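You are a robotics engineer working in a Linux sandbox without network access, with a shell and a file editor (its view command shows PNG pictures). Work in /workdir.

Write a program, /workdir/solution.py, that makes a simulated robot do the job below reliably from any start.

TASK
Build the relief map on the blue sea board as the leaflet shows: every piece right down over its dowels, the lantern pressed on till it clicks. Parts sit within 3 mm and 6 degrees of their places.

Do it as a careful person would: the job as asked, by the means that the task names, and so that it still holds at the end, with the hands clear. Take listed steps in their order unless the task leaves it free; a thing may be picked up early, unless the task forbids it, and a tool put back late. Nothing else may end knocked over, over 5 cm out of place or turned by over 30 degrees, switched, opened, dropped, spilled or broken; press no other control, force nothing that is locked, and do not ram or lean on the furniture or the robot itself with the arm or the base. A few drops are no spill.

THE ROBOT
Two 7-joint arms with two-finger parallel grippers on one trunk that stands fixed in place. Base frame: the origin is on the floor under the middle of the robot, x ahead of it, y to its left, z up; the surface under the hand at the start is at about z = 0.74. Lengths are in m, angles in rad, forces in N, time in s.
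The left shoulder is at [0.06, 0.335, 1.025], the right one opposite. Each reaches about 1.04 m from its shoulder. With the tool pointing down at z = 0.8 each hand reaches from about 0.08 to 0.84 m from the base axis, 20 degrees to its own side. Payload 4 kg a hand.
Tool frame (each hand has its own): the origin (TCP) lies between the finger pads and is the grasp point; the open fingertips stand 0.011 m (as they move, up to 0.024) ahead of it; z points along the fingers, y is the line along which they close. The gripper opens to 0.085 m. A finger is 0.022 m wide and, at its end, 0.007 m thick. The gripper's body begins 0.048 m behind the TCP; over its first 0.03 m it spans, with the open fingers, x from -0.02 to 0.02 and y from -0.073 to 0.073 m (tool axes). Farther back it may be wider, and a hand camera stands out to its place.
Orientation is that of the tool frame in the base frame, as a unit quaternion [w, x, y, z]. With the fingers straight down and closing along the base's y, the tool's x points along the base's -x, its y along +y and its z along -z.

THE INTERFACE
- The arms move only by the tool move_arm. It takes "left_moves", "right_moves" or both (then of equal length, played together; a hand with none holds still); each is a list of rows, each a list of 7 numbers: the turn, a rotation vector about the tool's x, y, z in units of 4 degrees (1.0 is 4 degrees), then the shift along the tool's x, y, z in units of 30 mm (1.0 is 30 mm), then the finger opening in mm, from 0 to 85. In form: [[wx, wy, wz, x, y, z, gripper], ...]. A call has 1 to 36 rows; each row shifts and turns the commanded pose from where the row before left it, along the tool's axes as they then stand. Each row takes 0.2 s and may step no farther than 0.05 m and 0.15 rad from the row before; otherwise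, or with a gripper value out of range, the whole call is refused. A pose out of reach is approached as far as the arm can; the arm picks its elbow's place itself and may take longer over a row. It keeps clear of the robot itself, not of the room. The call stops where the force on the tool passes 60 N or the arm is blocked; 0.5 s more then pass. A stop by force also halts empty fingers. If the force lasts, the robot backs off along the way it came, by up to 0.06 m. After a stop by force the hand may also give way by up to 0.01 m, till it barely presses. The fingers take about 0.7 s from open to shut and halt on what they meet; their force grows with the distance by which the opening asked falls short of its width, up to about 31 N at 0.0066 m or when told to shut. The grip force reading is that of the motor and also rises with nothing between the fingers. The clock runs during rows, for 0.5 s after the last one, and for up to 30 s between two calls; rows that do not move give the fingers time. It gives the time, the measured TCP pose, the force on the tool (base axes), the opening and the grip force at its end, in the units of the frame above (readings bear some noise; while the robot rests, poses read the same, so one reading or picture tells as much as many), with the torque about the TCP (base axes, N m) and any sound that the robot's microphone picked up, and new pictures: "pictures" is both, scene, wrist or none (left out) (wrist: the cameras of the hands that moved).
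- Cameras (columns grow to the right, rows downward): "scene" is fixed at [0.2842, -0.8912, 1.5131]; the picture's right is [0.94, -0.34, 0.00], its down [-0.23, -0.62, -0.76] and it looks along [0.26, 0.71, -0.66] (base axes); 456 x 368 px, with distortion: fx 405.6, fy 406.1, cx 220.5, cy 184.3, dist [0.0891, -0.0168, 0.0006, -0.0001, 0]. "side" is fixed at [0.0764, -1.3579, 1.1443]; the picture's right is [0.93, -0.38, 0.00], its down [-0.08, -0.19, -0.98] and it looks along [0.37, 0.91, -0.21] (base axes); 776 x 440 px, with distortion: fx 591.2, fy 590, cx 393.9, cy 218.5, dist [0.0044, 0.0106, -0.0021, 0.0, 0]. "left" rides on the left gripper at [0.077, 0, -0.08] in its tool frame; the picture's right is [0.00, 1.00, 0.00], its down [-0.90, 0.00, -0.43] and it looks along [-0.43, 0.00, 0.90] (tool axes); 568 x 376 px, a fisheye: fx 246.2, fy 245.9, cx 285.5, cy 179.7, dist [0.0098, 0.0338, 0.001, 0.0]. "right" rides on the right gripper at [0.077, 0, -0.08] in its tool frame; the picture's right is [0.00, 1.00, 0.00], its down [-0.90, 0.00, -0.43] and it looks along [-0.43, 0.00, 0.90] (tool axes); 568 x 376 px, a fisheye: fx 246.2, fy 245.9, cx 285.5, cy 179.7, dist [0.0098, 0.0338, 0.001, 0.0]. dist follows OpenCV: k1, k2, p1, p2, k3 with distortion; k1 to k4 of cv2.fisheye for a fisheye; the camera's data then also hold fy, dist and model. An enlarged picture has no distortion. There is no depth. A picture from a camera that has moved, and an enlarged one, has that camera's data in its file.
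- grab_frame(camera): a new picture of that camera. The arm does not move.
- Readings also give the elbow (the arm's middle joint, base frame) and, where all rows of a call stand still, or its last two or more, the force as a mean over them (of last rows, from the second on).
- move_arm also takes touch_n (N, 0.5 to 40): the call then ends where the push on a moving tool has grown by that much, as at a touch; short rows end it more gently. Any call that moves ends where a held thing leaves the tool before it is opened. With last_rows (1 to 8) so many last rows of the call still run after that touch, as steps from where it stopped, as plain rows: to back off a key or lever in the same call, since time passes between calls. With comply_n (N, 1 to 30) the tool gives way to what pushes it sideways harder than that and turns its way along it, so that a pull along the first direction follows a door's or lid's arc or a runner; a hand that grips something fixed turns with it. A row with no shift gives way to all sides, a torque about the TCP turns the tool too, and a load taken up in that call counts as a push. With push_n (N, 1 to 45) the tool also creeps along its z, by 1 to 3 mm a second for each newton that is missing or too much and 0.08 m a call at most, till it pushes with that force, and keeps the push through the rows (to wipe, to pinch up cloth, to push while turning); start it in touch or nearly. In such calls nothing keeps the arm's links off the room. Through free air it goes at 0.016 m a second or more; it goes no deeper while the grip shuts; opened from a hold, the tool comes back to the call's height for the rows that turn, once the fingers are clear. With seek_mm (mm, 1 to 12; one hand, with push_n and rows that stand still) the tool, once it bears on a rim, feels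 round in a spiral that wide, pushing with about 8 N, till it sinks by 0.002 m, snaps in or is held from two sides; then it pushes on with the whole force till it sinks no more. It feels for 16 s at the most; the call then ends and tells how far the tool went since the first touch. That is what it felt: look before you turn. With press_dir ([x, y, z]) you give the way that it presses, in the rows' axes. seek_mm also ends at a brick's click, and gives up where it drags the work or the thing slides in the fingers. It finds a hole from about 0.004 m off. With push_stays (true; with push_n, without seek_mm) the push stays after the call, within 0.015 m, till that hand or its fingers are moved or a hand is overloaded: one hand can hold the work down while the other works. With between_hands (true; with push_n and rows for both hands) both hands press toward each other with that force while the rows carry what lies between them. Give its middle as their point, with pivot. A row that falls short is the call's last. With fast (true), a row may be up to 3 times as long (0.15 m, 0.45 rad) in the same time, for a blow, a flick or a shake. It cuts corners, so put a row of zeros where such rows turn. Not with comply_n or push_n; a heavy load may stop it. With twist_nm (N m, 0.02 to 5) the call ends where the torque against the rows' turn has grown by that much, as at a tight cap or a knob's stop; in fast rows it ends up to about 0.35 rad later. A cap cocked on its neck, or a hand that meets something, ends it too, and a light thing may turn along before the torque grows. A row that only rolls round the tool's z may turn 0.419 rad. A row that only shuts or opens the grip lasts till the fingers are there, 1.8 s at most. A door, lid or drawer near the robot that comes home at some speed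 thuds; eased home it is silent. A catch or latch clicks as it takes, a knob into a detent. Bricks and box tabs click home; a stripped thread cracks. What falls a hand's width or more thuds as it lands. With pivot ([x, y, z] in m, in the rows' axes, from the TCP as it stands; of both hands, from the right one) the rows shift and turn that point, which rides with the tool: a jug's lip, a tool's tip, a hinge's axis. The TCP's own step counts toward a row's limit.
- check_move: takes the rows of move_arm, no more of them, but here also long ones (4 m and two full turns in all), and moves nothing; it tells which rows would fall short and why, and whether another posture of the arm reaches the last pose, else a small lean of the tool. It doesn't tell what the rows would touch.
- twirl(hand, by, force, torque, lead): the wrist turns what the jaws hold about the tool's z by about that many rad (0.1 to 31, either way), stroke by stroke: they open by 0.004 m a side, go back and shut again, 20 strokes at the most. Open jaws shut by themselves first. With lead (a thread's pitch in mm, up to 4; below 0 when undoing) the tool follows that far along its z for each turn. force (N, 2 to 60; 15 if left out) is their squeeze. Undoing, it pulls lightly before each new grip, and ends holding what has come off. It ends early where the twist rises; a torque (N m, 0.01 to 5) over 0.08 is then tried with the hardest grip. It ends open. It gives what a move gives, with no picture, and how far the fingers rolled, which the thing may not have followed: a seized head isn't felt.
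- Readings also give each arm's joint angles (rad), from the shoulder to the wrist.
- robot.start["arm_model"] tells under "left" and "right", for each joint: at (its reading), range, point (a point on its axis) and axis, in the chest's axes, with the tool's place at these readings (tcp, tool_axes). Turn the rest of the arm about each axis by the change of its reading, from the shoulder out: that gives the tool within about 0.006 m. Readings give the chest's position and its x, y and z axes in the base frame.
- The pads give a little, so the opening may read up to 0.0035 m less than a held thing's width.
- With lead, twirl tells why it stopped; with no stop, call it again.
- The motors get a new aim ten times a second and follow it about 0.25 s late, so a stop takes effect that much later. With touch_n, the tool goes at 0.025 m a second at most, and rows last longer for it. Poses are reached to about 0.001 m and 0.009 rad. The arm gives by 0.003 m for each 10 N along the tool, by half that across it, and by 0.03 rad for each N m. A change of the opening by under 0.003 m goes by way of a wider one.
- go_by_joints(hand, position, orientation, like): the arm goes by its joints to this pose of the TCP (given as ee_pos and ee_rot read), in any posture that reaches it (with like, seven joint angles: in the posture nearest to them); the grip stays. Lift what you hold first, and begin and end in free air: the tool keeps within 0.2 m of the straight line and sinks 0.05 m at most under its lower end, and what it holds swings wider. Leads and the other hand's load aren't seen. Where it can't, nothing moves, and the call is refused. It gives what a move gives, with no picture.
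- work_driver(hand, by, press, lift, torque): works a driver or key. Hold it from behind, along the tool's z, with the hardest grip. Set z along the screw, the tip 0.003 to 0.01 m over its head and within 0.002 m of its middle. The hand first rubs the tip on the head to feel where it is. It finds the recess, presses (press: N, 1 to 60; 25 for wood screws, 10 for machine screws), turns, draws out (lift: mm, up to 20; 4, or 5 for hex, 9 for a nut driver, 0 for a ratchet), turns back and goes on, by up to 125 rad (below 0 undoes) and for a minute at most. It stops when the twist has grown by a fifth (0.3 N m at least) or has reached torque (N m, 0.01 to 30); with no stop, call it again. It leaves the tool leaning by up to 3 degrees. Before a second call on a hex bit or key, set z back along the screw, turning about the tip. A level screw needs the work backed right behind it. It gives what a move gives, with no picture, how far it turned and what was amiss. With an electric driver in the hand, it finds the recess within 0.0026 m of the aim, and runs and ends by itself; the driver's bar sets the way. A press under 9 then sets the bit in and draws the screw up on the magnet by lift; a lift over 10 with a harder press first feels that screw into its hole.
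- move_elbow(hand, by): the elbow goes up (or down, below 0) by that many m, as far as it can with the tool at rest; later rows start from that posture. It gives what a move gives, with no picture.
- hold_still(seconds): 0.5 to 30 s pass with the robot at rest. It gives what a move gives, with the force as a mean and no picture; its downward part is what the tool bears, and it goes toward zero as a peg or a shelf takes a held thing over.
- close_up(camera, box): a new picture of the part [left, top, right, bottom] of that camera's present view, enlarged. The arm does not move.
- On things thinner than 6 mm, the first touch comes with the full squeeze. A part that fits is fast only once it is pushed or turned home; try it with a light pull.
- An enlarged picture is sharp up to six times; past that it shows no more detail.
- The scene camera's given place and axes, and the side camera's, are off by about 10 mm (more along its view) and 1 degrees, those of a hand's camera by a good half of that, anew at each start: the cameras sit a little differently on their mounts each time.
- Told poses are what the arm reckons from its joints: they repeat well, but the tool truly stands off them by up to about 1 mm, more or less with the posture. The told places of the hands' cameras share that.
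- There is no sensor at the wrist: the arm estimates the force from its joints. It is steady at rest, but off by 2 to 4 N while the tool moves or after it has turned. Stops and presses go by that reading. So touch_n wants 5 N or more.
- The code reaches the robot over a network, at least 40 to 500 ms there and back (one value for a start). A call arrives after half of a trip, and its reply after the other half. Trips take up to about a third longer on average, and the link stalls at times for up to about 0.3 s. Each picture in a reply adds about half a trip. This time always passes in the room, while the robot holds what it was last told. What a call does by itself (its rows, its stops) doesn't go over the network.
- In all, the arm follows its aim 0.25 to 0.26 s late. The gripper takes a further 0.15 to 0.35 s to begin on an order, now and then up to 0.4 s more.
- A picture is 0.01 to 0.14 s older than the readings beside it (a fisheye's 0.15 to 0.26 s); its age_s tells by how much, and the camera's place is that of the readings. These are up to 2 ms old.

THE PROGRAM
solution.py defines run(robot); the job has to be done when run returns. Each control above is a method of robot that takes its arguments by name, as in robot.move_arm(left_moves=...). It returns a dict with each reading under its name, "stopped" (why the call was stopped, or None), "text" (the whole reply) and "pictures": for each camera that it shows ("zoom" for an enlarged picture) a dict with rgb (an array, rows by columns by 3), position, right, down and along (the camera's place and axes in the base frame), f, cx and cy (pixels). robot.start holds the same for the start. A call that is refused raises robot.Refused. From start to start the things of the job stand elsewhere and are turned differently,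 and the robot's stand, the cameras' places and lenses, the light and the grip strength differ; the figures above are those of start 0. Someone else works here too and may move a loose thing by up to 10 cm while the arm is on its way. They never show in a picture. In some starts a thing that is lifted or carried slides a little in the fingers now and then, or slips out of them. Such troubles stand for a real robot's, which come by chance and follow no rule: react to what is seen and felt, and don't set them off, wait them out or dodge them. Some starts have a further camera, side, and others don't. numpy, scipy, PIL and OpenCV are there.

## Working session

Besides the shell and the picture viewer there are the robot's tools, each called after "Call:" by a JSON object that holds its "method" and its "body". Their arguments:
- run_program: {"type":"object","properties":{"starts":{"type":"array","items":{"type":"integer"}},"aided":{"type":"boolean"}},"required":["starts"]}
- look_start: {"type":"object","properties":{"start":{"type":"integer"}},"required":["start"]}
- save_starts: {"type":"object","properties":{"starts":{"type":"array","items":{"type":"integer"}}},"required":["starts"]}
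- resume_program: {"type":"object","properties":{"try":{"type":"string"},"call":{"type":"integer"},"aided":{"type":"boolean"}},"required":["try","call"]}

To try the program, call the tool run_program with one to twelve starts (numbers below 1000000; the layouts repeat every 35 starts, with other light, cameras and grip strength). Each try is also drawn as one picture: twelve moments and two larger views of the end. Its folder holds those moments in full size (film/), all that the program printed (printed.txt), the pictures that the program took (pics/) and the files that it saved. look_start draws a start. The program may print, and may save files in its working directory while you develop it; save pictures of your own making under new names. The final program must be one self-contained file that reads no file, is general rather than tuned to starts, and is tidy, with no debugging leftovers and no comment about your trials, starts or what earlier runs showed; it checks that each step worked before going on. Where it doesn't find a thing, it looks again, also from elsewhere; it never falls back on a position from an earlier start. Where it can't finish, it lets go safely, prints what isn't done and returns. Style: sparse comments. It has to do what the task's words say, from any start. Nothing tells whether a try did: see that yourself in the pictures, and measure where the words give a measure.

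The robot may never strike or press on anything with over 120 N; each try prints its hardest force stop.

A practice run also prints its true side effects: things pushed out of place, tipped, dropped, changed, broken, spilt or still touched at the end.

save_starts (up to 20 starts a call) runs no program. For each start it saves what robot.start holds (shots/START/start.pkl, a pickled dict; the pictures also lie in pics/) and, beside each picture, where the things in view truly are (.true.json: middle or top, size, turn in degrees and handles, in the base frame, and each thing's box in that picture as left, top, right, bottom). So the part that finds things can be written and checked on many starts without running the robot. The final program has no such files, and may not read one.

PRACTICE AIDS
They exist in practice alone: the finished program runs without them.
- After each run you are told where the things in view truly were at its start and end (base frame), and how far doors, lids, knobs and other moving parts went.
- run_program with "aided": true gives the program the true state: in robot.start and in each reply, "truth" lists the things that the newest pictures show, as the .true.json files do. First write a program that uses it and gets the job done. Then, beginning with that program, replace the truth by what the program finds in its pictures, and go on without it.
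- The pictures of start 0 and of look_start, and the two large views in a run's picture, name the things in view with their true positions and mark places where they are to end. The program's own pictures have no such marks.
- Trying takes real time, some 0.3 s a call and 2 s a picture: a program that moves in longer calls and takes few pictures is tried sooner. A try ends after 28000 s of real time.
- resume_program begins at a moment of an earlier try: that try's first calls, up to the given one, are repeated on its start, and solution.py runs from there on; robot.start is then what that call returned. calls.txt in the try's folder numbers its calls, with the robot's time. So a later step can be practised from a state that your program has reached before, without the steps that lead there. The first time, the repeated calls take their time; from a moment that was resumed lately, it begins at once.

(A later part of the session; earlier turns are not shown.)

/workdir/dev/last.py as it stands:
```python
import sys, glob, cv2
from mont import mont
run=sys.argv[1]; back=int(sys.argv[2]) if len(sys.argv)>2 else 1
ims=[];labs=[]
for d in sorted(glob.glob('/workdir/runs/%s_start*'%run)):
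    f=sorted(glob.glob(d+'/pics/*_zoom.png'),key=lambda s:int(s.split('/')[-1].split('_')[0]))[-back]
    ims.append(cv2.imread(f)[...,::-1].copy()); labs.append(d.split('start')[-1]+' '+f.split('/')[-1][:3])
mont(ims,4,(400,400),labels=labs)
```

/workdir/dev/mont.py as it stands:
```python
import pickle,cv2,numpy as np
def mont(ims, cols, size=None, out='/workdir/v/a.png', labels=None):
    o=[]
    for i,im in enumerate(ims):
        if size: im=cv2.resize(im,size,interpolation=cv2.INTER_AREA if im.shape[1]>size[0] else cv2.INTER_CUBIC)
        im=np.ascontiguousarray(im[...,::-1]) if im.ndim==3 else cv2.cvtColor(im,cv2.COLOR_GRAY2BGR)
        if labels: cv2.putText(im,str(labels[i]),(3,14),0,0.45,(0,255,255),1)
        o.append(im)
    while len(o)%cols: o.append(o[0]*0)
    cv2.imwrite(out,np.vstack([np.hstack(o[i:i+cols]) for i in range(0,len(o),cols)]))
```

View /workdir/v/a.png

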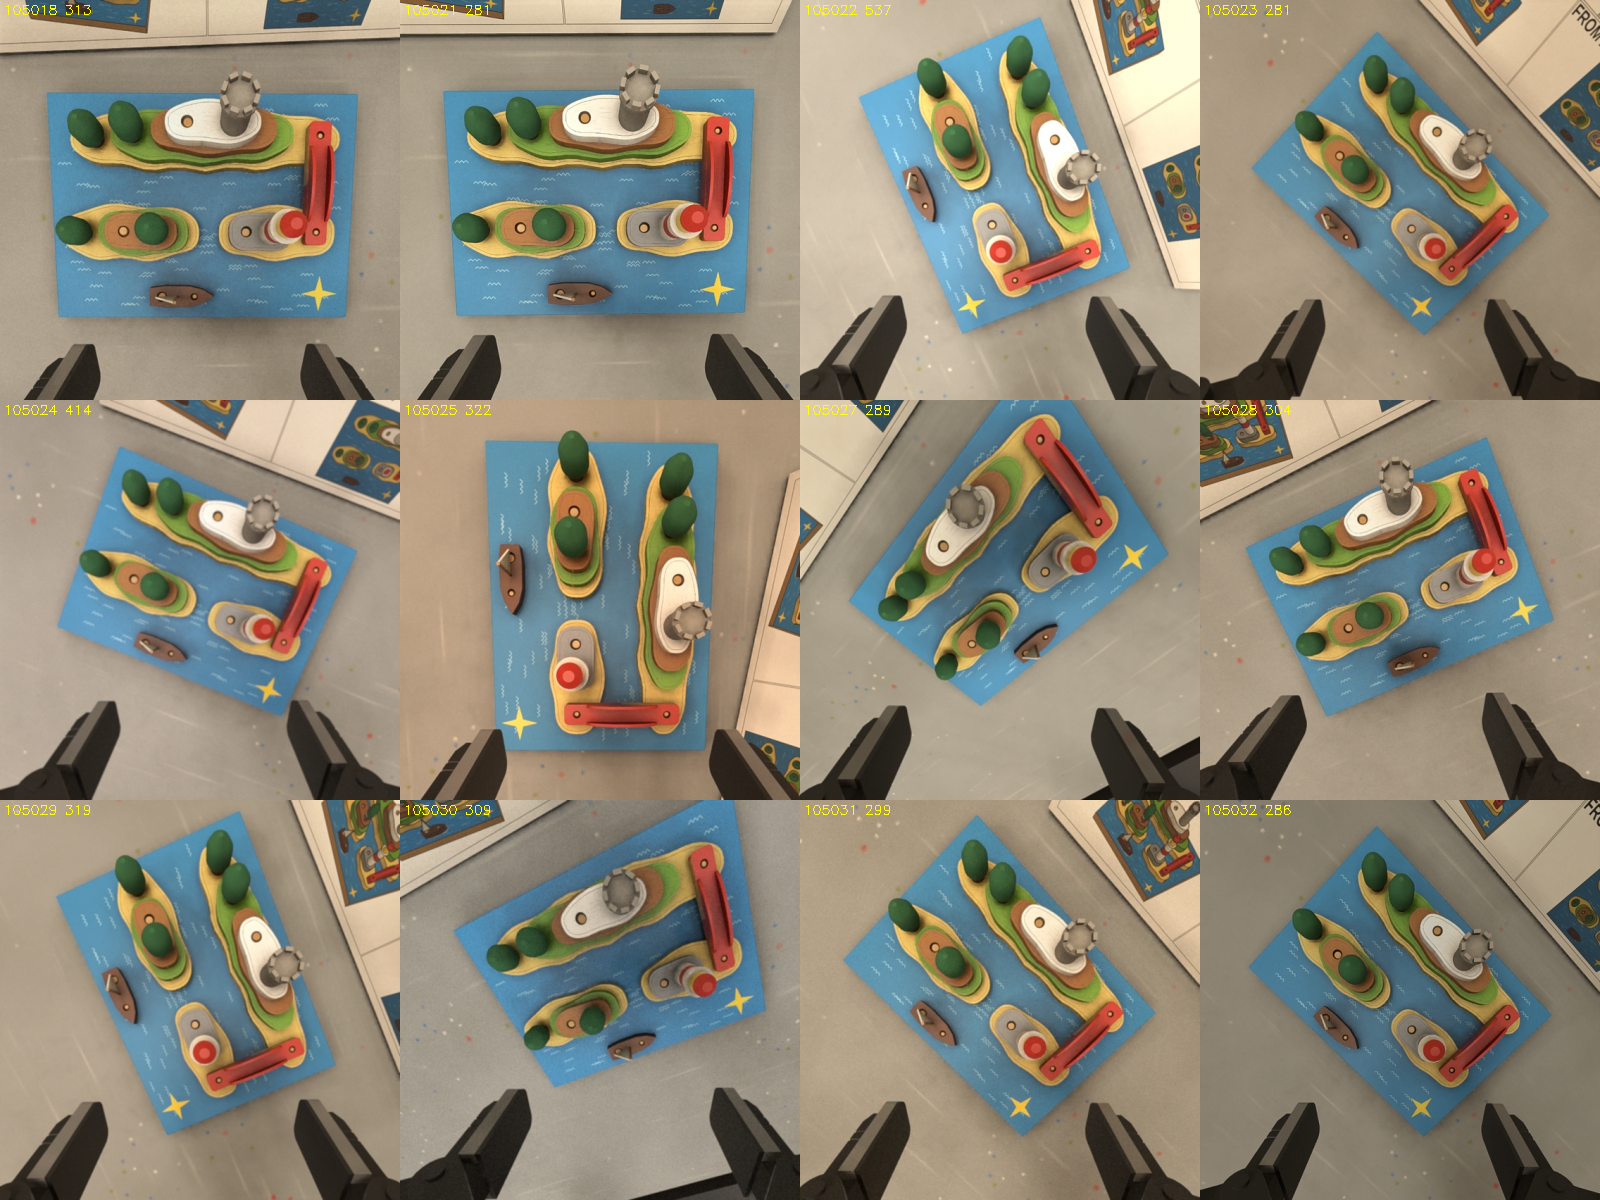

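Call:
{"method": "run_program", "body": {"starts": [210004,210005,210008,210012,210014,210015,210017,210020,210022,210026,210033,210034]}}

```text
start 210004: the program ran to its end; ended at 787 s after 312 calls; force stops 0; side effects: none; picture: runs/028_start210004/film.png
truly, at the start (base frame, m): long beach layer middle [0.623, 0.273, 0.746], turned -178.0 degrees; middle beach layer middle [0.6, 0.526, 0.746], turned -106.0 degrees; short beach layer middle [0.812, -0.196, 0.746], turned 165.0 degrees; long grass layer middle [0.715, 0.371, 0.746], turned -14.0 degrees; short grass layer middle [0.469, -0.243, 0.746], turned 3.0 degrees; rock layer middle [0.9, -0.3, 0.746], turned 6.0 degrees; long hill layer middle [0.838, 0.514, 0.746], turned 2.0 degrees; short hill layer middle [0.606, -0.268, 0.746], turned 176.0 degrees; snow layer middle [0.571, 0.38, 0.746], turned -62.0 degrees; model tree middle [0.558, -0.431, 0.762], turned 171.0 degrees; model tree middle [0.442, -0.149, 0.762], turned 85.0 degrees; model tree middle [0.686, -0.197, 0.762], turned -159.0 degrees; model tree middle [0.58, -0.379, 0.762], turned 21.0 degrees; castle tower middle [0.606, -0.165, 0.761], turned -53.0 degrees; model lighthouse middle [0.773, -0.433, 0.768], turned 154.0 degrees; model bridge middle [0.454, -0.032, 0.751], turned -97.0 degrees
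truly, at the end (base frame, m): long beach layer middle [0.679, 0.068, 0.766], turned -90.0 degrees; middle beach layer middle [0.593, 0.14, 0.766], turned -90.0 degrees; short beach layer middle [0.593, -0.002, 0.766], turned -90.0 degrees; long grass layer middle [0.679, 0.07, 0.778], turned -90.0 degrees; short grass layer middle [0.593, 0.126, 0.778], turned -90.0 degrees; rock layer middle [0.593, 0.016, 0.778], turned -90.0 degrees; long hill layer middle [0.679, 0.06, 0.79], turned -90.0 degrees; short hill layer middle [0.593, 0.125, 0.79], turned -90.0 degrees; snow layer middle [0.679, 0.061, 0.802], turned -90.0 degrees; model tree middle [0.594, 0.111, 0.818], turned -139.0 degrees; model tree middle [0.679, 0.17, 0.794], turned 108.0 degrees; model tree middle [0.679, 0.132, 0.806], turned -142.0 degrees; model tree middle [0.593, 0.184, 0.794], turned 62.0 degrees; castle tower middle [0.679, 0.044, 0.829], turned -38.0 degrees; model lighthouse middle [0.593, 0.006, 0.812], turned -160.0 degrees; model bridge middle [0.636, -0.036, 0.783], turned 0.0 degrees
Trying again: the tree is not where it was.
Trying again: the lantern slipped out.
The relief map is built.

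start 210005: the program ran to its end; ended at 783 s after 283 calls; force stops 0; side effects: none; picture: runs/028_start210005/film.png
truly, at the start (base frame, m): long beach layer middle [0.597, 0.329, 0.746], turned -1.0 degrees; middle beach layer middle [0.768, 0.595, 0.746], turned -4.0 degrees; short beach layer middle [0.529, -0.083, 0.746], turned -175.0 degrees; long grass layer middle [0.857, 0.434, 0.746], turned 180.0 degrees; short grass layer middle [0.67, -0.137, 0.746], turned 124.0 degrees; rock layer middle [0.786, -0.292, 0.746], turned 67.0 degrees; long hill layer middle [0.684, 0.493, 0.746], turned -160.0 degrees; short hill layer middle [0.624, -0.318, 0.746], turned -148.0 degrees; snow layer middle [0.466, 0.45, 0.746], turned 96.0 degrees; model tree middle [0.597, -0.251, 0.762], turned 86.0 degrees; model tree middle [0.653, -0.221, 0.762], turned -50.0 degrees; model tree middle [0.367, -0.261, 0.762], turned -154.0 degrees; model tree middle [0.592, -0.145, 0.762], turned -18.0 degrees; castle tower middle [0.421, -0.059, 0.761], turned -151.0 degrees; model lighthouse middle [0.671, -0.421, 0.768], turned 171.0 degrees; model bridge middle [0.858, -0.129, 0.751], turned 160.0 degrees
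truly, at the end (base frame, m): long beach layer middle [0.729, 0.118, 0.766], turned -90.0 degrees; middle beach layer middle [0.643, 0.19, 0.766], turned -90.0 degrees; short beach layer middle [0.644, 0.048, 0.766], turned -90.0 degrees; long grass layer middle [0.729, 0.12, 0.778], turned -90.0 degrees; short grass layer middle [0.642, 0.175, 0.778], turned -90.0 degrees; rock layer middle [0.643, 0.067, 0.778], turned -90.0 degrees; long hill layer middle [0.729, 0.11, 0.79], turned -90.0 degrees; short hill layer middle [0.643, 0.175, 0.79], turned -90.0 degrees; snow layer middle [0.729, 0.111, 0.802], turned -90.0 degrees; model tree middle [0.643, 0.234, 0.794], turned 43.0 degrees; model tree middle [0.643, 0.161, 0.818], turned -28.0 degrees; model tree middle [0.73, 0.22, 0.794], turned -96.0 degrees; model tree middle [0.729, 0.181, 0.806], turned -27.0 degrees; castle tower middle [0.729, 0.094, 0.829], turned -122.0 degrees; model lighthouse middle [0.643, 0.056, 0.812], turned -147.0 degrees; model bridge middle [0.687, 0.014, 0.783], turned -180.0 degrees
Trying again: the long grass slipped out.
Trying again: the short hill slipped out.
The relief map is built.

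start 210008: the program ran to its end; ended at 671 s after 243 calls; force stops 0; side effects: none; picture: runs/028_start210008/film.png
truly, at the start (base frame, m): long beach layer middle [0.622, 0.327, 0.746], turned -177.0 degrees; middle beach layer middle [0.555, 0.6, 0.746], turned 74.0 degrees; short beach layer middle [0.426, -0.245, 0.746], turned -83.0 degrees; long grass layer middle [0.65, 0.407, 0.746], turned -178.0 degrees; short grass layer middle [0.734, -0.344, 0.746], turned -128.0 degrees; rock layer middle [0.384, -0.083, 0.746], turned 58.0 degrees; long hill layer middle [0.871, 0.495, 0.746], turned -52.0 degrees; short hill layer middle [0.857, -0.225, 0.746], turned -166.0 degrees; snow layer middle [0.338, 0.392, 0.746], turned 50.0 degrees; model tree middle [0.544, -0.118, 0.762], turned 82.0 degrees; model tree middle [0.738, -0.184, 0.762], turned -39.0 degrees; model tree middle [0.611, -0.232, 0.762], turned 93.0 degrees; model tree middle [0.422, 0.003, 0.762], turned -75.0 degrees; castle tower middle [0.453, 0.122, 0.761], turned 51.0 degrees; model lighthouse middle [0.691, -0.106, 0.768], turned 79.0 degrees; model bridge middle [0.8, -0.089, 0.751], turned -173.0 degrees
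truly, at the end (base frame, m): long beach layer middle [0.679, 0.117, 0.766], turned -90.0 degrees; middle beach layer middle [0.593, 0.19, 0.766], turned -90.0 degrees; short beach layer middle [0.593, 0.047, 0.766], turned -90.0 degrees; long grass layer middle [0.679, 0.119, 0.778], turned -90.0 degrees; short grass layer middle [0.593, 0.176, 0.778], turned -90.0 degrees; rock layer middle [0.593, 0.066, 0.778], turned -89.0 degrees; long hill layer middle [0.679, 0.11, 0.79], turned -90.0 degrees; short hill layer middle [0.593, 0.174, 0.79], turned -90.0 degrees; snow layer middle [0.679, 0.11, 0.802], turned -90.0 degrees; model tree middle [0.679, 0.181, 0.806], turned 108.0 degrees; model tree middle [0.594, 0.161, 0.818], turned -9.0 degrees; model tree middle [0.594, 0.234, 0.794], turned 63.0 degrees; model tree middle [0.679, 0.219, 0.794], turned -47.0 degrees; castle tower middle [0.679, 0.093, 0.829], turned 60.0 degrees; model lighthouse middle [0.594, 0.056, 0.812], turned 101.0 degrees; model bridge middle [0.636, 0.014, 0.783], turned 180.0 degrees
The relief map is built.

start 210012: the program ran to its end; ended at 699 s after 277 calls; force stops 0; side effects: none; picture: runs/028_start210012/film.png
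truly, at the start (base frame, m): long beach layer middle [0.584, 0.587, 0.746], turned 0.0 degrees; middle beach layer middle [0.471, 0.378, 0.746], turned -9.0 degrees; short beach layer middle [0.391, 0.021, 0.746], turned -159.0 degrees; long grass layer middle [0.64, 0.41, 0.746], turned 171.0 degrees; short grass layer middle [0.362, -0.317, 0.746], turned 166.0 degrees; rock layer middle [0.866, -0.25, 0.746], turned 77.0 degrees; long hill layer middle [0.796, 0.378, 0.746], turned 173.0 degrees; short hill layer middle [0.664, -0.246, 0.746], turned -89.0 degrees; snow layer middle [0.412, 0.143, 0.746], turned -90.0 degrees; model tree middle [0.488, -0.27, 0.762], turned 152.0 degrees; model tree middle [0.55, -0.447, 0.762], turned -144.0 degrees; model tree middle [0.666, -0.416, 0.762], turned 34.0 degrees; model tree middle [0.524, -0.34, 0.762], turned -138.0 degrees; castle tower middle [0.663, -0.359, 0.761], turned -40.0 degrees; model lighthouse middle [0.756, -0.241, 0.768], turned -164.0 degrees; model bridge middle [0.519, -0.203, 0.751], turned -163.0 degrees
truly, at the end (base frame, m): long beach layer middle [0.679, 0.068, 0.766], turned -90.0 degrees; middle beach layer middle [0.593, 0.14, 0.766], turned -90.0 degrees; short beach layer middle [0.593, -0.003, 0.766], turned -90.0 degrees; long grass layer middle [0.679, 0.069, 0.778], turned -90.0 degrees; short grass layer middle [0.593, 0.125, 0.778], turned -90.0 degrees; rock layer middle [0.593, 0.016, 0.778], turned -90.0 degrees; long hill layer middle [0.679, 0.059, 0.79], turned -90.0 degrees; short hill layer middle [0.593, 0.125, 0.79], turned -91.0 degrees; snow layer middle [0.68, 0.06, 0.802], turned -90.0 degrees; model tree middle [0.68, 0.17, 0.794], turned 129.0 degrees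; model tree middle [0.593, 0.183, 0.794], turned -93.0 degrees; model tree middle [0.679, 0.132, 0.806], turned 83.0 degrees; model tree middle [0.593, 0.111, 0.818], turned -98.0 degrees; castle tower middle [0.68, 0.044, 0.829], turned 82.0 degrees; model lighthouse middle [0.593, 0.006, 0.812], turned -136.0 degrees; model bridge middle [0.636, -0.037, 0.783], turned -180.0 degrees
Trying again: the long hill slipped out.
Trying again: the grip missed the tower.
The relief map is built.

start 210014: the program ran to its end; ended at 863 s after 330 calls; force stops 0; side effects: none; picture: runs/028_start210014/film.png
truly, at the start (base frame, m): long beach layer middle [0.677, 0.185, 0.746], turned 180.0 degrees; middle beach layer middle [0.846, 0.401, 0.746], turned 25.0 degrees; short beach layer middle [0.469, -0.151, 0.746], turned 94.0 degrees; long grass layer middle [0.684, 0.28, 0.746], turned -19.0 degrees; short grass layer middle [0.875, -0.489, 0.746], turned 70.0 degrees; rock layer middle [0.775, -0.383, 0.746], turned 10.0 degrees; long hill layer middle [0.598, 0.427, 0.746], turned -154.0 degrees; short hill layer middle [0.665, -0.45, 0.746], turned 111.0 degrees; snow layer middle [0.523, 0.314, 0.746], turned 12.0 degrees; model tree middle [0.461, -0.244, 0.762], turned 54.0 degrees; model tree middle [0.615, -0.226, 0.762], turned 172.0 degrees; model tree middle [0.559, -0.342, 0.762], turned 150.0 degrees; model tree middle [0.587, -0.572, 0.762], turned 27.0 degrees; castle tower middle [0.743, -0.52, 0.761], turned -102.0 degrees; model lighthouse middle [0.435, -0.532, 0.768], turned 5.0 degrees; model bridge middle [0.692, -0.302, 0.751], turned 104.0 degrees
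truly, at the end (base frame, m): long beach layer middle [0.728, -0.033, 0.766], turned -90.0 degrees; middle beach layer middle [0.644, 0.04, 0.766], turned -90.0 degrees; short beach layer middle [0.643, -0.102, 0.766], turned -90.0 degrees; long grass layer middle [0.729, -0.031, 0.778], turned -90.0 degrees; short grass layer middle [0.643, 0.025, 0.778], turned -90.0 degrees; rock layer middle [0.642, -0.084, 0.778], turned -90.0 degrees; long hill layer middle [0.729, -0.04, 0.79], turned -90.0 degrees; short hill layer middle [0.644, 0.024, 0.79], turned -90.0 degrees; snow layer middle [0.73, -0.04, 0.802], turned -90.0 degrees; model tree middle [0.729, 0.069, 0.794], turned 91.0 degrees; model tree middle [0.729, 0.032, 0.806], turned -172.0 degrees; model tree middle [0.643, 0.01, 0.818], turned -175.0 degrees; model tree middle [0.643, 0.083, 0.794], turned 85.0 degrees; castle tower middle [0.729, -0.056, 0.829], turned -47.0 degrees; model lighthouse middle [0.643, -0.094, 0.812], turned 50.0 degrees; model bridge middle [0.685, -0.137, 0.783], turned 180.0 degrees
Trying again: the long beach slipped out.
Trying again: the grip missed the long hill.
Trying again: the long hill slipped out.
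Trying again: the long hill slipped out.
The relief map is built.

start 210015: the program ran to its end; ended at 772 s after 294 calls; force stops 0; side effects: none; picture: runs/028_start210015/film.png
truly, at the start (base frame, m): long beach layer middle [0.672, 0.223, 0.746], turned 180.0 degrees; middle beach layer middle [0.488, 0.448, 0.746], turned 179.0 degrees; short beach layer middle [0.606, -0.21, 0.746], turned 179.0 degrees; long grass layer middle [0.697, 0.331, 0.746], turned 1.0 degrees; short grass layer middle [0.788, -0.259, 0.746], turned 35.0 degrees; rock layer middle [0.608, -0.38, 0.746], turned 110.0 degrees; long hill layer middle [0.887, 0.363, 0.746], turned -107.0 degrees; short hill layer middle [0.414, -0.373, 0.746], turned -116.0 degrees; snow layer middle [0.432, 0.288, 0.746], turned -51.0 degrees; model tree middle [0.385, -0.145, 0.762], turned -160.0 degrees; model tree middle [0.868, -0.243, 0.762], turned -135.0 degrees; model tree middle [0.878, -0.453, 0.762], turned -37.0 degrees; model tree middle [0.528, -0.396, 0.762], turned 174.0 degrees; castle tower middle [0.606, -0.283, 0.761], turned -12.0 degrees; model lighthouse middle [0.696, -0.215, 0.768], turned 166.0 degrees; model bridge middle [0.446, -0.017, 0.751], turned 23.0 degrees
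truly, at the end (base frame, m): long beach layer middle [0.729, 0.018, 0.766], turned -90.0 degrees; middle beach layer middle [0.644, 0.09, 0.766], turned -90.0 degrees; short beach layer middle [0.643, -0.053, 0.766], turned -90.0 degrees; long grass layer middle [0.73, 0.019, 0.778], turned -90.0 degrees; short grass layer middle [0.643, 0.075, 0.778], turned -90.0 degrees; rock layer middle [0.643, -0.033, 0.778], turned -90.0 degrees; long hill layer middle [0.729, 0.009, 0.79], turned -90.0 degrees; short hill layer middle [0.643, 0.075, 0.79], turned -90.0 degrees; snow layer middle [0.73, 0.01, 0.802], turned -90.0 degrees; model tree middle [0.73, 0.119, 0.794], turned -116.0 degrees; model tree middle [0.644, 0.134, 0.794], turned -76.0 degrees; model tree middle [0.643, 0.061, 0.818], turned 7.0 degrees; model tree middle [0.73, 0.082, 0.806], turned 175.0 degrees; castle tower middle [0.729, -0.006, 0.829], turned 3.0 degrees; model lighthouse middle [0.643, -0.044, 0.812], turned -179.0 degrees; model bridge middle [0.686, -0.086, 0.783], turned 180.0 degrees
Trying again: the grip missed the lighthouse.
The relief map is built.

start 210017: the program ran to its end; ended at 700 s after 280 calls; force stops 0; side effects: none; picture: runs/028_start210017/film.png
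truly, at the start (base frame, m): long beach layer middle [0.628, 0.242, 0.746], turned -179.0 degrees; middle beach layer middle [0.531, 0.514, 0.746], turned 88.0 degrees; short beach layer middle [0.325, -0.04, 0.746], turned 108.0 degrees; long grass layer middle [0.648, 0.49, 0.746], turned -89.0 degrees; short grass layer middle [0.4, -0.382, 0.746], turned 18.0 degrees; rock layer middle [0.678, -0.281, 0.746], turned -172.0 degrees; long hill layer middle [0.37, 0.282, 0.746], turned -119.0 degrees; short hill layer middle [0.757, -0.309, 0.746], turned 102.0 degrees; snow layer middle [0.862, 0.322, 0.746], turned 154.0 degrees; model tree middle [0.44, -0.238, 0.762], turned -1.0 degrees; model tree middle [0.924, -0.263, 0.762], turned 29.0 degrees; model tree middle [0.375, -0.461, 0.762], turned -17.0 degrees; model tree middle [0.566, -0.414, 0.762], turned -6.0 degrees; castle tower middle [0.516, -0.254, 0.761], turned 142.0 degrees; model lighthouse middle [0.521, -0.203, 0.768], turned -92.0 degrees; model bridge middle [0.644, -0.187, 0.751], turned 13.0 degrees
truly, at the end (base frame, m): long beach layer middle [0.687, 0.024, 0.766], turned -89.0 degrees; middle beach layer middle [0.6, 0.094, 0.766], turned -89.0 degrees; short beach layer middle [0.602, -0.048, 0.766], turned -89.0 degrees; long grass layer middle [0.688, 0.025, 0.778], turned -89.0 degrees; short grass layer middle [0.6, 0.08, 0.778], turned -89.0 degrees; rock layer middle [0.602, -0.03, 0.778], turned -89.0 degrees; long hill layer middle [0.687, 0.015, 0.79], turned -89.0 degrees; short hill layer middle [0.6, 0.079, 0.79], turned -89.0 degrees; snow layer middle [0.688, 0.016, 0.802], turned -89.0 degrees; model tree middle [0.686, 0.125, 0.794], turned 35.0 degrees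; model tree middle [0.601, 0.066, 0.818], turned 96.0 degrees; model tree middle [0.599, 0.139, 0.794], turned -12.0 degrees; model tree middle [0.687, 0.087, 0.806], turned 15.0 degrees; castle tower middle [0.688, 0.0, 0.829], turned 143.0 degrees; model lighthouse middle [0.603, -0.04, 0.812], turned -81.0 degrees; model bridge middle [0.646, -0.081, 0.783], turned 0.0 degrees
Trying again: the long beach slipped out.
Trying again: the long beach slipped out.
The relief map is built.

start 210020: the program ran to its end; ended at 780 s after 317 calls; force stops 0; side effects: none; picture: runs/028_start210020/film.png
truly, at the start (base frame, m): long beach layer middle [0.548, 0.283, 0.746], turned 0.0 degrees; middle beach layer middle [0.543, 0.576, 0.746], turned -3.0 degrees; short beach layer middle [0.502, -0.15, 0.746], turned -175.0 degrees; long grass layer middle [0.639, 0.37, 0.746], turned 1.0 degrees; short grass layer middle [0.499, -0.233, 0.746], turned 175.0 degrees; rock layer middle [0.633, -0.426, 0.746], turned -89.0 degrees; long hill layer middle [0.879, 0.381, 0.746], turned 150.0 degrees; short hill layer middle [0.4, 0.03, 0.746], turned -179.0 degrees; snow layer middle [0.335, 0.382, 0.746], turned -170.0 degrees; model tree middle [0.612, -0.365, 0.762], turned -10.0 degrees; model tree middle [0.566, -0.299, 0.762], turned 54.0 degrees; model tree middle [0.734, -0.113, 0.762], turned -5.0 degrees; model tree middle [0.913, -0.262, 0.762], turned 152.0 degrees; castle tower middle [0.33, -0.282, 0.761], turned 165.0 degrees; model lighthouse middle [0.6, -0.24, 0.768], turned 134.0 degrees; model bridge middle [0.719, -0.172, 0.751], turned 11.0 degrees
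truly, at the end (base frame, m): long beach layer middle [0.679, 0.067, 0.766], turned -90.0 degrees; middle beach layer middle [0.593, 0.14, 0.766], turned -90.0 degrees; short beach layer middle [0.593, -0.003, 0.766], turned -90.0 degrees; long grass layer middle [0.679, 0.07, 0.778], turned -90.0 degrees; short grass layer middle [0.593, 0.125, 0.778], turned -90.0 degrees; rock layer middle [0.593, 0.016, 0.778], turned -90.0 degrees; long hill layer middle [0.679, 0.059, 0.79], turned -90.0 degrees; short hill layer middle [0.593, 0.124, 0.79], turned -89.0 degrees; snow layer middle [0.68, 0.061, 0.802], turned -90.0 degrees; model tree middle [0.679, 0.132, 0.806], turned 20.0 degrees; model tree middle [0.594, 0.184, 0.794], turned 83.0 degrees; model tree middle [0.679, 0.169, 0.794], turned -53.0 degrees; model tree middle [0.593, 0.111, 0.818], turned 152.0 degrees; castle tower middle [0.679, 0.044, 0.829], turned -151.0 degrees; model lighthouse middle [0.594, 0.006, 0.812], turned 152.0 degrees; model bridge middle [0.636, -0.036, 0.783], turned 0.0 degrees
Trying again: the tower is not where it was.
The relief map is built.

start 210022: the program ran to its end; ended at 968 s after 382 calls; force stops 0; side effects: none; picture: runs/028_start210022/film.png
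truly, at the start (base frame, m): long beach layer middle [0.678, 0.331, 0.746], turned 176.0 degrees; middle beach layer middle [0.431, 0.505, 0.746], turned 21.0 degrees; short beach layer middle [0.601, -0.142, 0.746], turned 92.0 degrees; long grass layer middle [0.727, 0.42, 0.746], turned 0.0 degrees; short grass layer middle [0.494, 0.195, 0.746], turned -158.0 degrees; rock layer middle [0.728, -0.102, 0.746], turned -75.0 degrees; long hill layer middle [0.683, 0.561, 0.746], turned 67.0 degrees; short hill layer middle [0.673, -0.375, 0.746], turned 84.0 degrees; snow layer middle [0.392, 0.28, 0.746], turned -127.0 degrees; model tree middle [0.586, -0.253, 0.762], turned -104.0 degrees; model tree middle [0.822, -0.242, 0.762], turned -112.0 degrees; model tree middle [0.362, -0.25, 0.762], turned 49.0 degrees; model tree middle [0.663, -0.082, 0.762], turned -8.0 degrees; castle tower middle [0.944, -0.17, 0.761], turned -117.0 degrees; model lighthouse middle [0.731, -0.458, 0.768], turned -59.0 degrees; model bridge middle [0.742, -0.221, 0.751], turned -85.0 degrees
truly, at the end (base frame, m): long beach layer middle [0.729, 0.118, 0.766], turned -90.0 degrees; middle beach layer middle [0.644, 0.19, 0.766], turned -90.0 degrees; short beach layer middle [0.644, 0.048, 0.766], turned -90.0 degrees; long grass layer middle [0.729, 0.119, 0.778], turned -90.0 degrees; short grass layer middle [0.643, 0.175, 0.778], turned -90.0 degrees; rock layer middle [0.643, 0.066, 0.778], turned -90.0 degrees; long hill layer middle [0.729, 0.109, 0.79], turned -90.0 degrees; short hill layer middle [0.644, 0.175, 0.79], turned -90.0 degrees; snow layer middle [0.73, 0.11, 0.802], turned -90.0 degrees; model tree middle [0.644, 0.234, 0.794], turned -134.0 degrees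; model tree middle [0.643, 0.161, 0.818], turned -76.0 degrees; model tree middle [0.729, 0.22, 0.794], turned 98.0 degrees; model tree middle [0.729, 0.181, 0.806], turned -52.0 degrees; castle tower middle [0.729, 0.093, 0.829], turned -73.0 degrees; model lighthouse middle [0.644, 0.056, 0.812], turned -18.0 degrees; model bridge middle [0.686, 0.013, 0.783], turned 180.0 degrees
Trying again: the boat slipped out.
Trying again: the lantern slipped out.
Trying again: the lantern slipped out.
The relief map is built.

start 210026: the program ran to its end; ended at 660 s after 269 calls; force stops 0; side effects: none; picture: runs/028_start210026/film.png
truly, at the start (base frame, m): long beach layer middle [0.667, 0.171, 0.746], turned 179.0 degrees; middle beach layer middle [0.45, 0.126, 0.746], turned 47.0 degrees; short beach layer middle [0.538, -0.258, 0.746], turned -175.0 degrees; long grass layer middle [0.894, 0.377, 0.746], turned -70.0 degrees; short grass layer middle [0.439, -0.348, 0.746], turned -9.0 degrees; rock layer middle [0.692, -0.309, 0.746], turned -99.0 degrees; long hill layer middle [0.654, 0.471, 0.746], turned -1.0 degrees; short hill layer middle [0.76, -0.244, 0.746], turned 3.0 degrees; snow layer middle [0.662, 0.301, 0.746], turned -55.0 degrees; model tree middle [0.807, -0.482, 0.762], turned 47.0 degrees; model tree middle [0.744, -0.392, 0.762], turned 11.0 degrees; model tree middle [0.677, -0.547, 0.762], turned -122.0 degrees; model tree middle [0.463, -0.44, 0.762], turned -9.0 degrees; castle tower middle [0.618, -0.603, 0.761], turned -23.0 degrees; model lighthouse middle [0.726, -0.506, 0.768], turned 24.0 degrees; model bridge middle [0.893, -0.443, 0.751], turned -45.0 degrees
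truly, at the end (base frame, m): long beach layer middle [0.728, -0.033, 0.766], turned -90.0 degrees; middle beach layer middle [0.643, 0.039, 0.766], turned -90.0 degrees; short beach layer middle [0.643, -0.102, 0.766], turned -90.0 degrees; long grass layer middle [0.729, -0.03, 0.778], turned -90.0 degrees; short grass layer middle [0.643, 0.026, 0.778], turned -90.0 degrees; rock layer middle [0.643, -0.083, 0.778], turned -90.0 degrees; long hill layer middle [0.729, -0.041, 0.79], turned -90.0 degrees; short hill layer middle [0.643, 0.025, 0.79], turned -90.0 degrees; snow layer middle [0.729, -0.039, 0.802], turned -90.0 degrees; model tree middle [0.729, 0.07, 0.794], turned 92.0 degrees; model tree middle [0.729, 0.032, 0.806], turned 42.0 degrees; model tree middle [0.643, 0.083, 0.794], turned -64.0 degrees; model tree middle [0.643, 0.01, 0.818], turned 36.0 degrees; castle tower middle [0.729, -0.056, 0.829], turned 23.0 degrees; model lighthouse middle [0.643, -0.094, 0.812], turned 54.0 degrees; model bridge middle [0.686, -0.137, 0.783], turned 0.0 degrees
The relief map is built.

start 210033: the program ran to its end; ended at 645 s after 249 calls; force stops 0; side effects: none; picture: runs/028_start210033/film.png
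truly, at the start (base frame, m): long beach layer middle [0.665, 0.317, 0.746], turned -179.0 degrees; middle beach layer middle [0.439, 0.403, 0.746], turned -84.0 degrees; short beach layer middle [0.546, -0.104, 0.746], turned 173.0 degrees; long grass layer middle [0.68, 0.463, 0.746], turned -18.0 degrees; short grass layer middle [0.45, 0.038, 0.746], turned 153.0 degrees; rock layer middle [0.622, -0.196, 0.746], turned -166.0 degrees; long hill layer middle [0.926, 0.49, 0.746], turned -139.0 degrees; short hill layer middle [0.738, -0.234, 0.746], turned 168.0 degrees; snow layer middle [0.466, 0.224, 0.746], turned 152.0 degrees; model tree middle [0.828, -0.288, 0.762], turned -26.0 degrees; model tree middle [0.432, -0.209, 0.762], turned -89.0 degrees; model tree middle [0.526, -0.318, 0.762], turned -81.0 degrees; model tree middle [0.94, -0.145, 0.762], turned -26.0 degrees; castle tower middle [0.707, -0.411, 0.761], turned 127.0 degrees; model lighthouse middle [0.74, -0.311, 0.768], turned 7.0 degrees; model bridge middle [0.724, -0.116, 0.751], turned -56.0 degrees
truly, at the end (base frame, m): long beach layer middle [0.729, 0.118, 0.766], turned -90.0 degrees; middle beach layer middle [0.643, 0.189, 0.766], turned -90.0 degrees; short beach layer middle [0.643, 0.047, 0.766], turned -90.0 degrees; long grass layer middle [0.73, 0.12, 0.778], turned -90.0 degrees; short grass layer middle [0.642, 0.175, 0.778], turned -90.0 degrees; rock layer middle [0.643, 0.066, 0.778], turned -90.0 degrees; long hill layer middle [0.729, 0.109, 0.79], turned -90.0 degrees; short hill layer middle [0.643, 0.174, 0.79], turned -90.0 degrees; snow layer middle [0.729, 0.11, 0.802], turned -90.0 degrees; model tree middle [0.643, 0.233, 0.794], turned 17.0 degrees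; model tree middle [0.73, 0.219, 0.794], turned -42.0 degrees; model tree middle [0.73, 0.182, 0.806], turned -118.0 degrees; model tree middle [0.643, 0.161, 0.818], turned -84.0 degrees; castle tower middle [0.73, 0.094, 0.829], turned -173.0 degrees; model lighthouse middle [0.644, 0.056, 0.812], turned 45.0 degrees; model bridge middle [0.686, 0.014, 0.783], turned 0.0 degrees
The relief map is built.

start 210034: the program ran to its end; ended at 616 s after 237 calls; force stops 0; side effects: none; picture: runs/028_start210034/film.png
truly, at the start (base frame, m): long beach layer middle [0.627, 0.329, 0.746], turned -179.0 degrees; middle beach layer middle [0.563, 0.57, 0.746], turned 91.0 degrees; short beach layer middle [0.596, -0.082, 0.746], turned 180.0 degrees; long grass layer middle [0.629, 0.415, 0.746], turned 2.0 degrees; short grass layer middle [0.374, -0.277, 0.746], turned 133.0 degrees; rock layer middle [0.555, -0.19, 0.746], turned -79.0 degrees; long hill layer middle [0.754, 0.527, 0.746], turned -121.0 degrees; short hill layer middle [0.372, 0.076, 0.746], turned -170.0 degrees; snow layer middle [0.396, 0.388, 0.746], turned -68.0 degrees; model tree middle [0.906, -0.192, 0.762], turned 3.0 degrees; model tree middle [0.848, -0.228, 0.762], turned 130.0 degrees; model tree middle [0.82, -0.132, 0.762], turned -157.0 degrees; model tree middle [0.767, -0.275, 0.762], turned 62.0 degrees; castle tower middle [0.413, -0.053, 0.761], turned 143.0 degrees; model lighthouse middle [0.362, -0.102, 0.768], turned 97.0 degrees; model bridge middle [0.644, -0.306, 0.751], turned 131.0 degrees
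truly, at the end (base frame, m): long beach layer middle [0.679, 0.117, 0.766], turned -90.0 degrees; middle beach layer middle [0.593, 0.19, 0.766], turned -90.0 degrees; short beach layer middle [0.593, 0.047, 0.766], turned -90.0 degrees; long grass layer middle [0.679, 0.12, 0.778], turned -90.0 degrees; short grass layer middle [0.593, 0.175, 0.778], turned -90.0 degrees; rock layer middle [0.592, 0.066, 0.778], turned -90.0 degrees; long hill layer middle [0.679, 0.109, 0.79], turned -90.0 degrees; short hill layer middle [0.593, 0.174, 0.79], turned -90.0 degrees; snow layer middle [0.68, 0.11, 0.802], turned -90.0 degrees; model tree middle [0.593, 0.161, 0.818], turned 64.0 degrees; model tree middle [0.593, 0.234, 0.794], turned -169.0 degrees; model tree middle [0.679, 0.22, 0.794], turned -127.0 degrees; model tree middle [0.68, 0.182, 0.806], turned 92.0 degrees; castle tower middle [0.679, 0.094, 0.829], turned 173.0 degrees; model lighthouse middle [0.593, 0.056, 0.812], turned 100.0 degrees; model bridge middle [0.636, 0.014, 0.783], turned 180.0 degrees
The relief map is built.
```

```bash
cd /workdir/dev; python last.py 028; ls -la /workdir/v/a.png; md5sum /workdir/solution.py; wc -l /workdir/solution.py
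```

```text
-rw-r--r-- 1 agent agent 2860010 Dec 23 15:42 /workdir/v/a.png
5ba30ffdf7797952b68d9e7b4ef89195  /workdir/solution.py
2149 /workdir/solution.py
```

View /workdir/v/a.png

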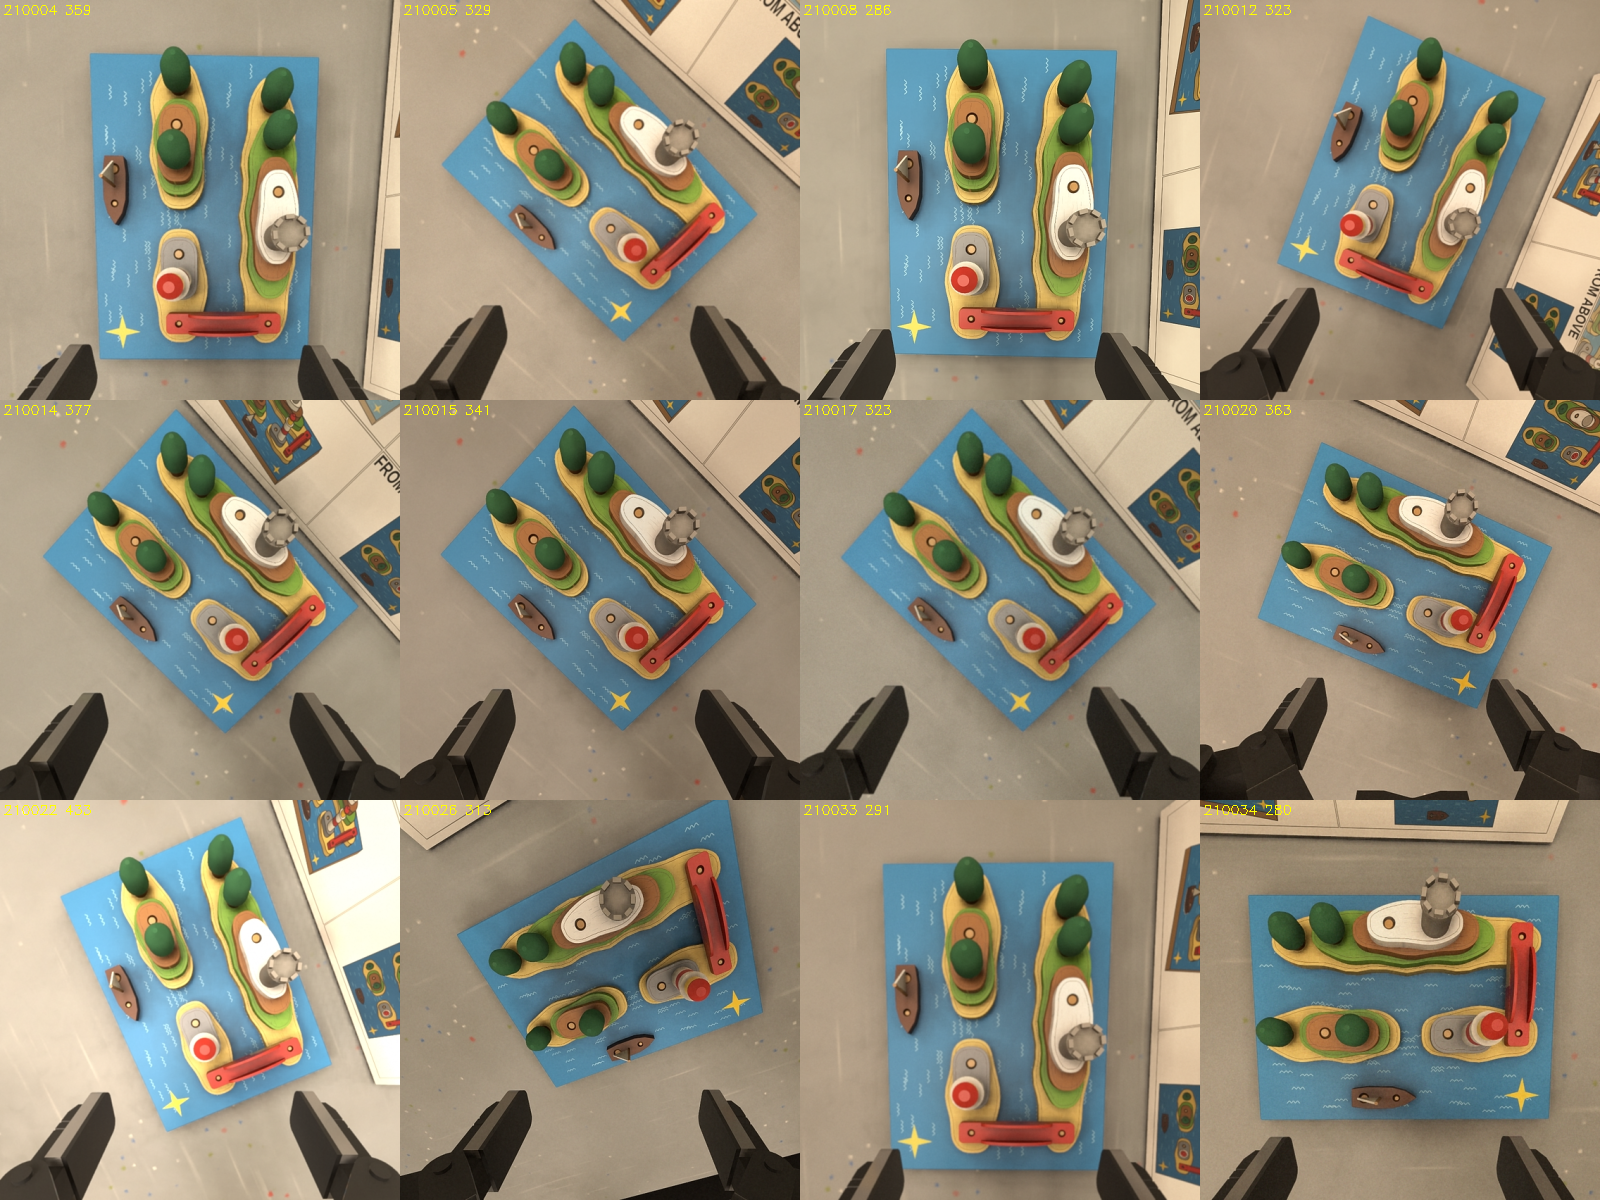

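```bash
cd /workdir/dev; cat last.py; cat seq.py; ls /workdir; ls -d /workdir/*/028* 2>/dev/null
```

```text
import sys, glob, cv2
from mont import mont
run=sys.argv[1]; back=int(sys.argv[2]) if len(sys.argv)>2 else 1
ims=[];labs=[]
for d in sorted(glob.glob('/workdir/runs/%s_start*'%run)):
    f=sorted(glob.glob(d+'/pics/*_zoom.png'),key=lambda s:int(s.split('/')[-1].split('_')[0]))[-back]
    ims.append(cv2.imread(f)[...,::-1].copy()); labs.append(d.split('start')[-1]+' '+f.split('/')[-1][:3])
mont(ims,4,(400,400),labels=labs)
import sys, glob, cv2
from mont import mont
d='/workdir/runs/'+sys.argv[1]; a,b=int(sys.argv[2]),int(sys.argv[3])
fs=sorted(glob.glob(d+'/pics/*.png'),key=lambda s:int(s.split('/')[-1].split('_')[0]))
fs=[f for f in fs if a<=int(f.split('/')[-1].split('_')[0])<=b]
mont([cv2.imread(f)[...,::-1].copy() for f in fs],5,(320,320),labels=[f.split('/')[-1][:-4] for f in fs])
dev
pics
runs
shots
solution.py
start0
v
/workdir/runs/028_start210004
/workdir/runs/028_start210005
/workdir/runs/028_start210008
/workdir/runs/028_start210012
/workdir/runs/028_start210014
/workdir/runs/028_start210015
/workdir/runs/028_start210017
/workdir/runs/028_start210020
/workdir/runs/028_start210022
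/workdir/runs/028_start210026
/workdir/runs/028_start210033
/workdir/runs/028_start210034
```

```bash
cd /workdir/runs; for d in 028_start*; do echo "== $d"; ls $d | tr '\n' ' '; echo; grep -i -c click $d/calls.txt; tail -n 4 $d/printed.txt; done; echo; cat 028_start210017/printed.txt
```

```text
== 028_start210004
calls.txt film film.png pics printed.txt solution.py 
0
Trying again: the tree is not where it was.
Trying again: the lantern slipped out.
The relief map is built.
== 028_start210005
calls.txt film film.png pics printed.txt solution.py 
0
Trying again: the long grass slipped out.
Trying again: the short hill slipped out.
The relief map is built.
== 028_start210008
calls.txt film film.png pics printed.txt solution.py 
0
The relief map is built.
== 028_start210012
calls.txt film film.png pics printed.txt solution.py 
0
Trying again: the long hill slipped out.
Trying again: the grip missed the tower.
The relief map is built.
== 028_start210014
calls.txt film film.png pics printed.txt solution.py 
0
Trying again: the grip missed the long hill.
Trying again: the long hill slipped out.
Trying again: the long hill slipped out.
The relief map is built.
== 028_start210015
calls.txt film film.png pics printed.txt solution.py 
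0
Trying again: the grip missed the lighthouse.
The relief map is built.
== 028_start210017
calls.txt film film.png pics printed.txt solution.py 
0
Trying again: the long beach slipped out.
Trying again: the long beach slipped out.
The relief map is built.
== 028_start210020
calls.txt film film.png pics printed.txt solution.py 
0
Trying again: the tower is not where it was.
The relief map is built.
== 028_start210022
calls.txt film film.png pics printed.txt solution.py 
0
Trying again: the boat slipped out.
Trying again: the lantern slipped out.
Trying again: the lantern slipped out.
The relief map is built.
== 028_start210026
calls.txt film film.png pics printed.txt solution.py 
0
The relief map is built.
== 028_start210033
calls.txt film film.png pics printed.txt solution.py 
0
The relief map is built.
== 028_start210034
calls.txt film film.png pics printed.txt solution.py 
0
The relief map is built.

Trying again: the long beach slipped out.
Trying again: the long beach slipped out.
The relief map is built.
```

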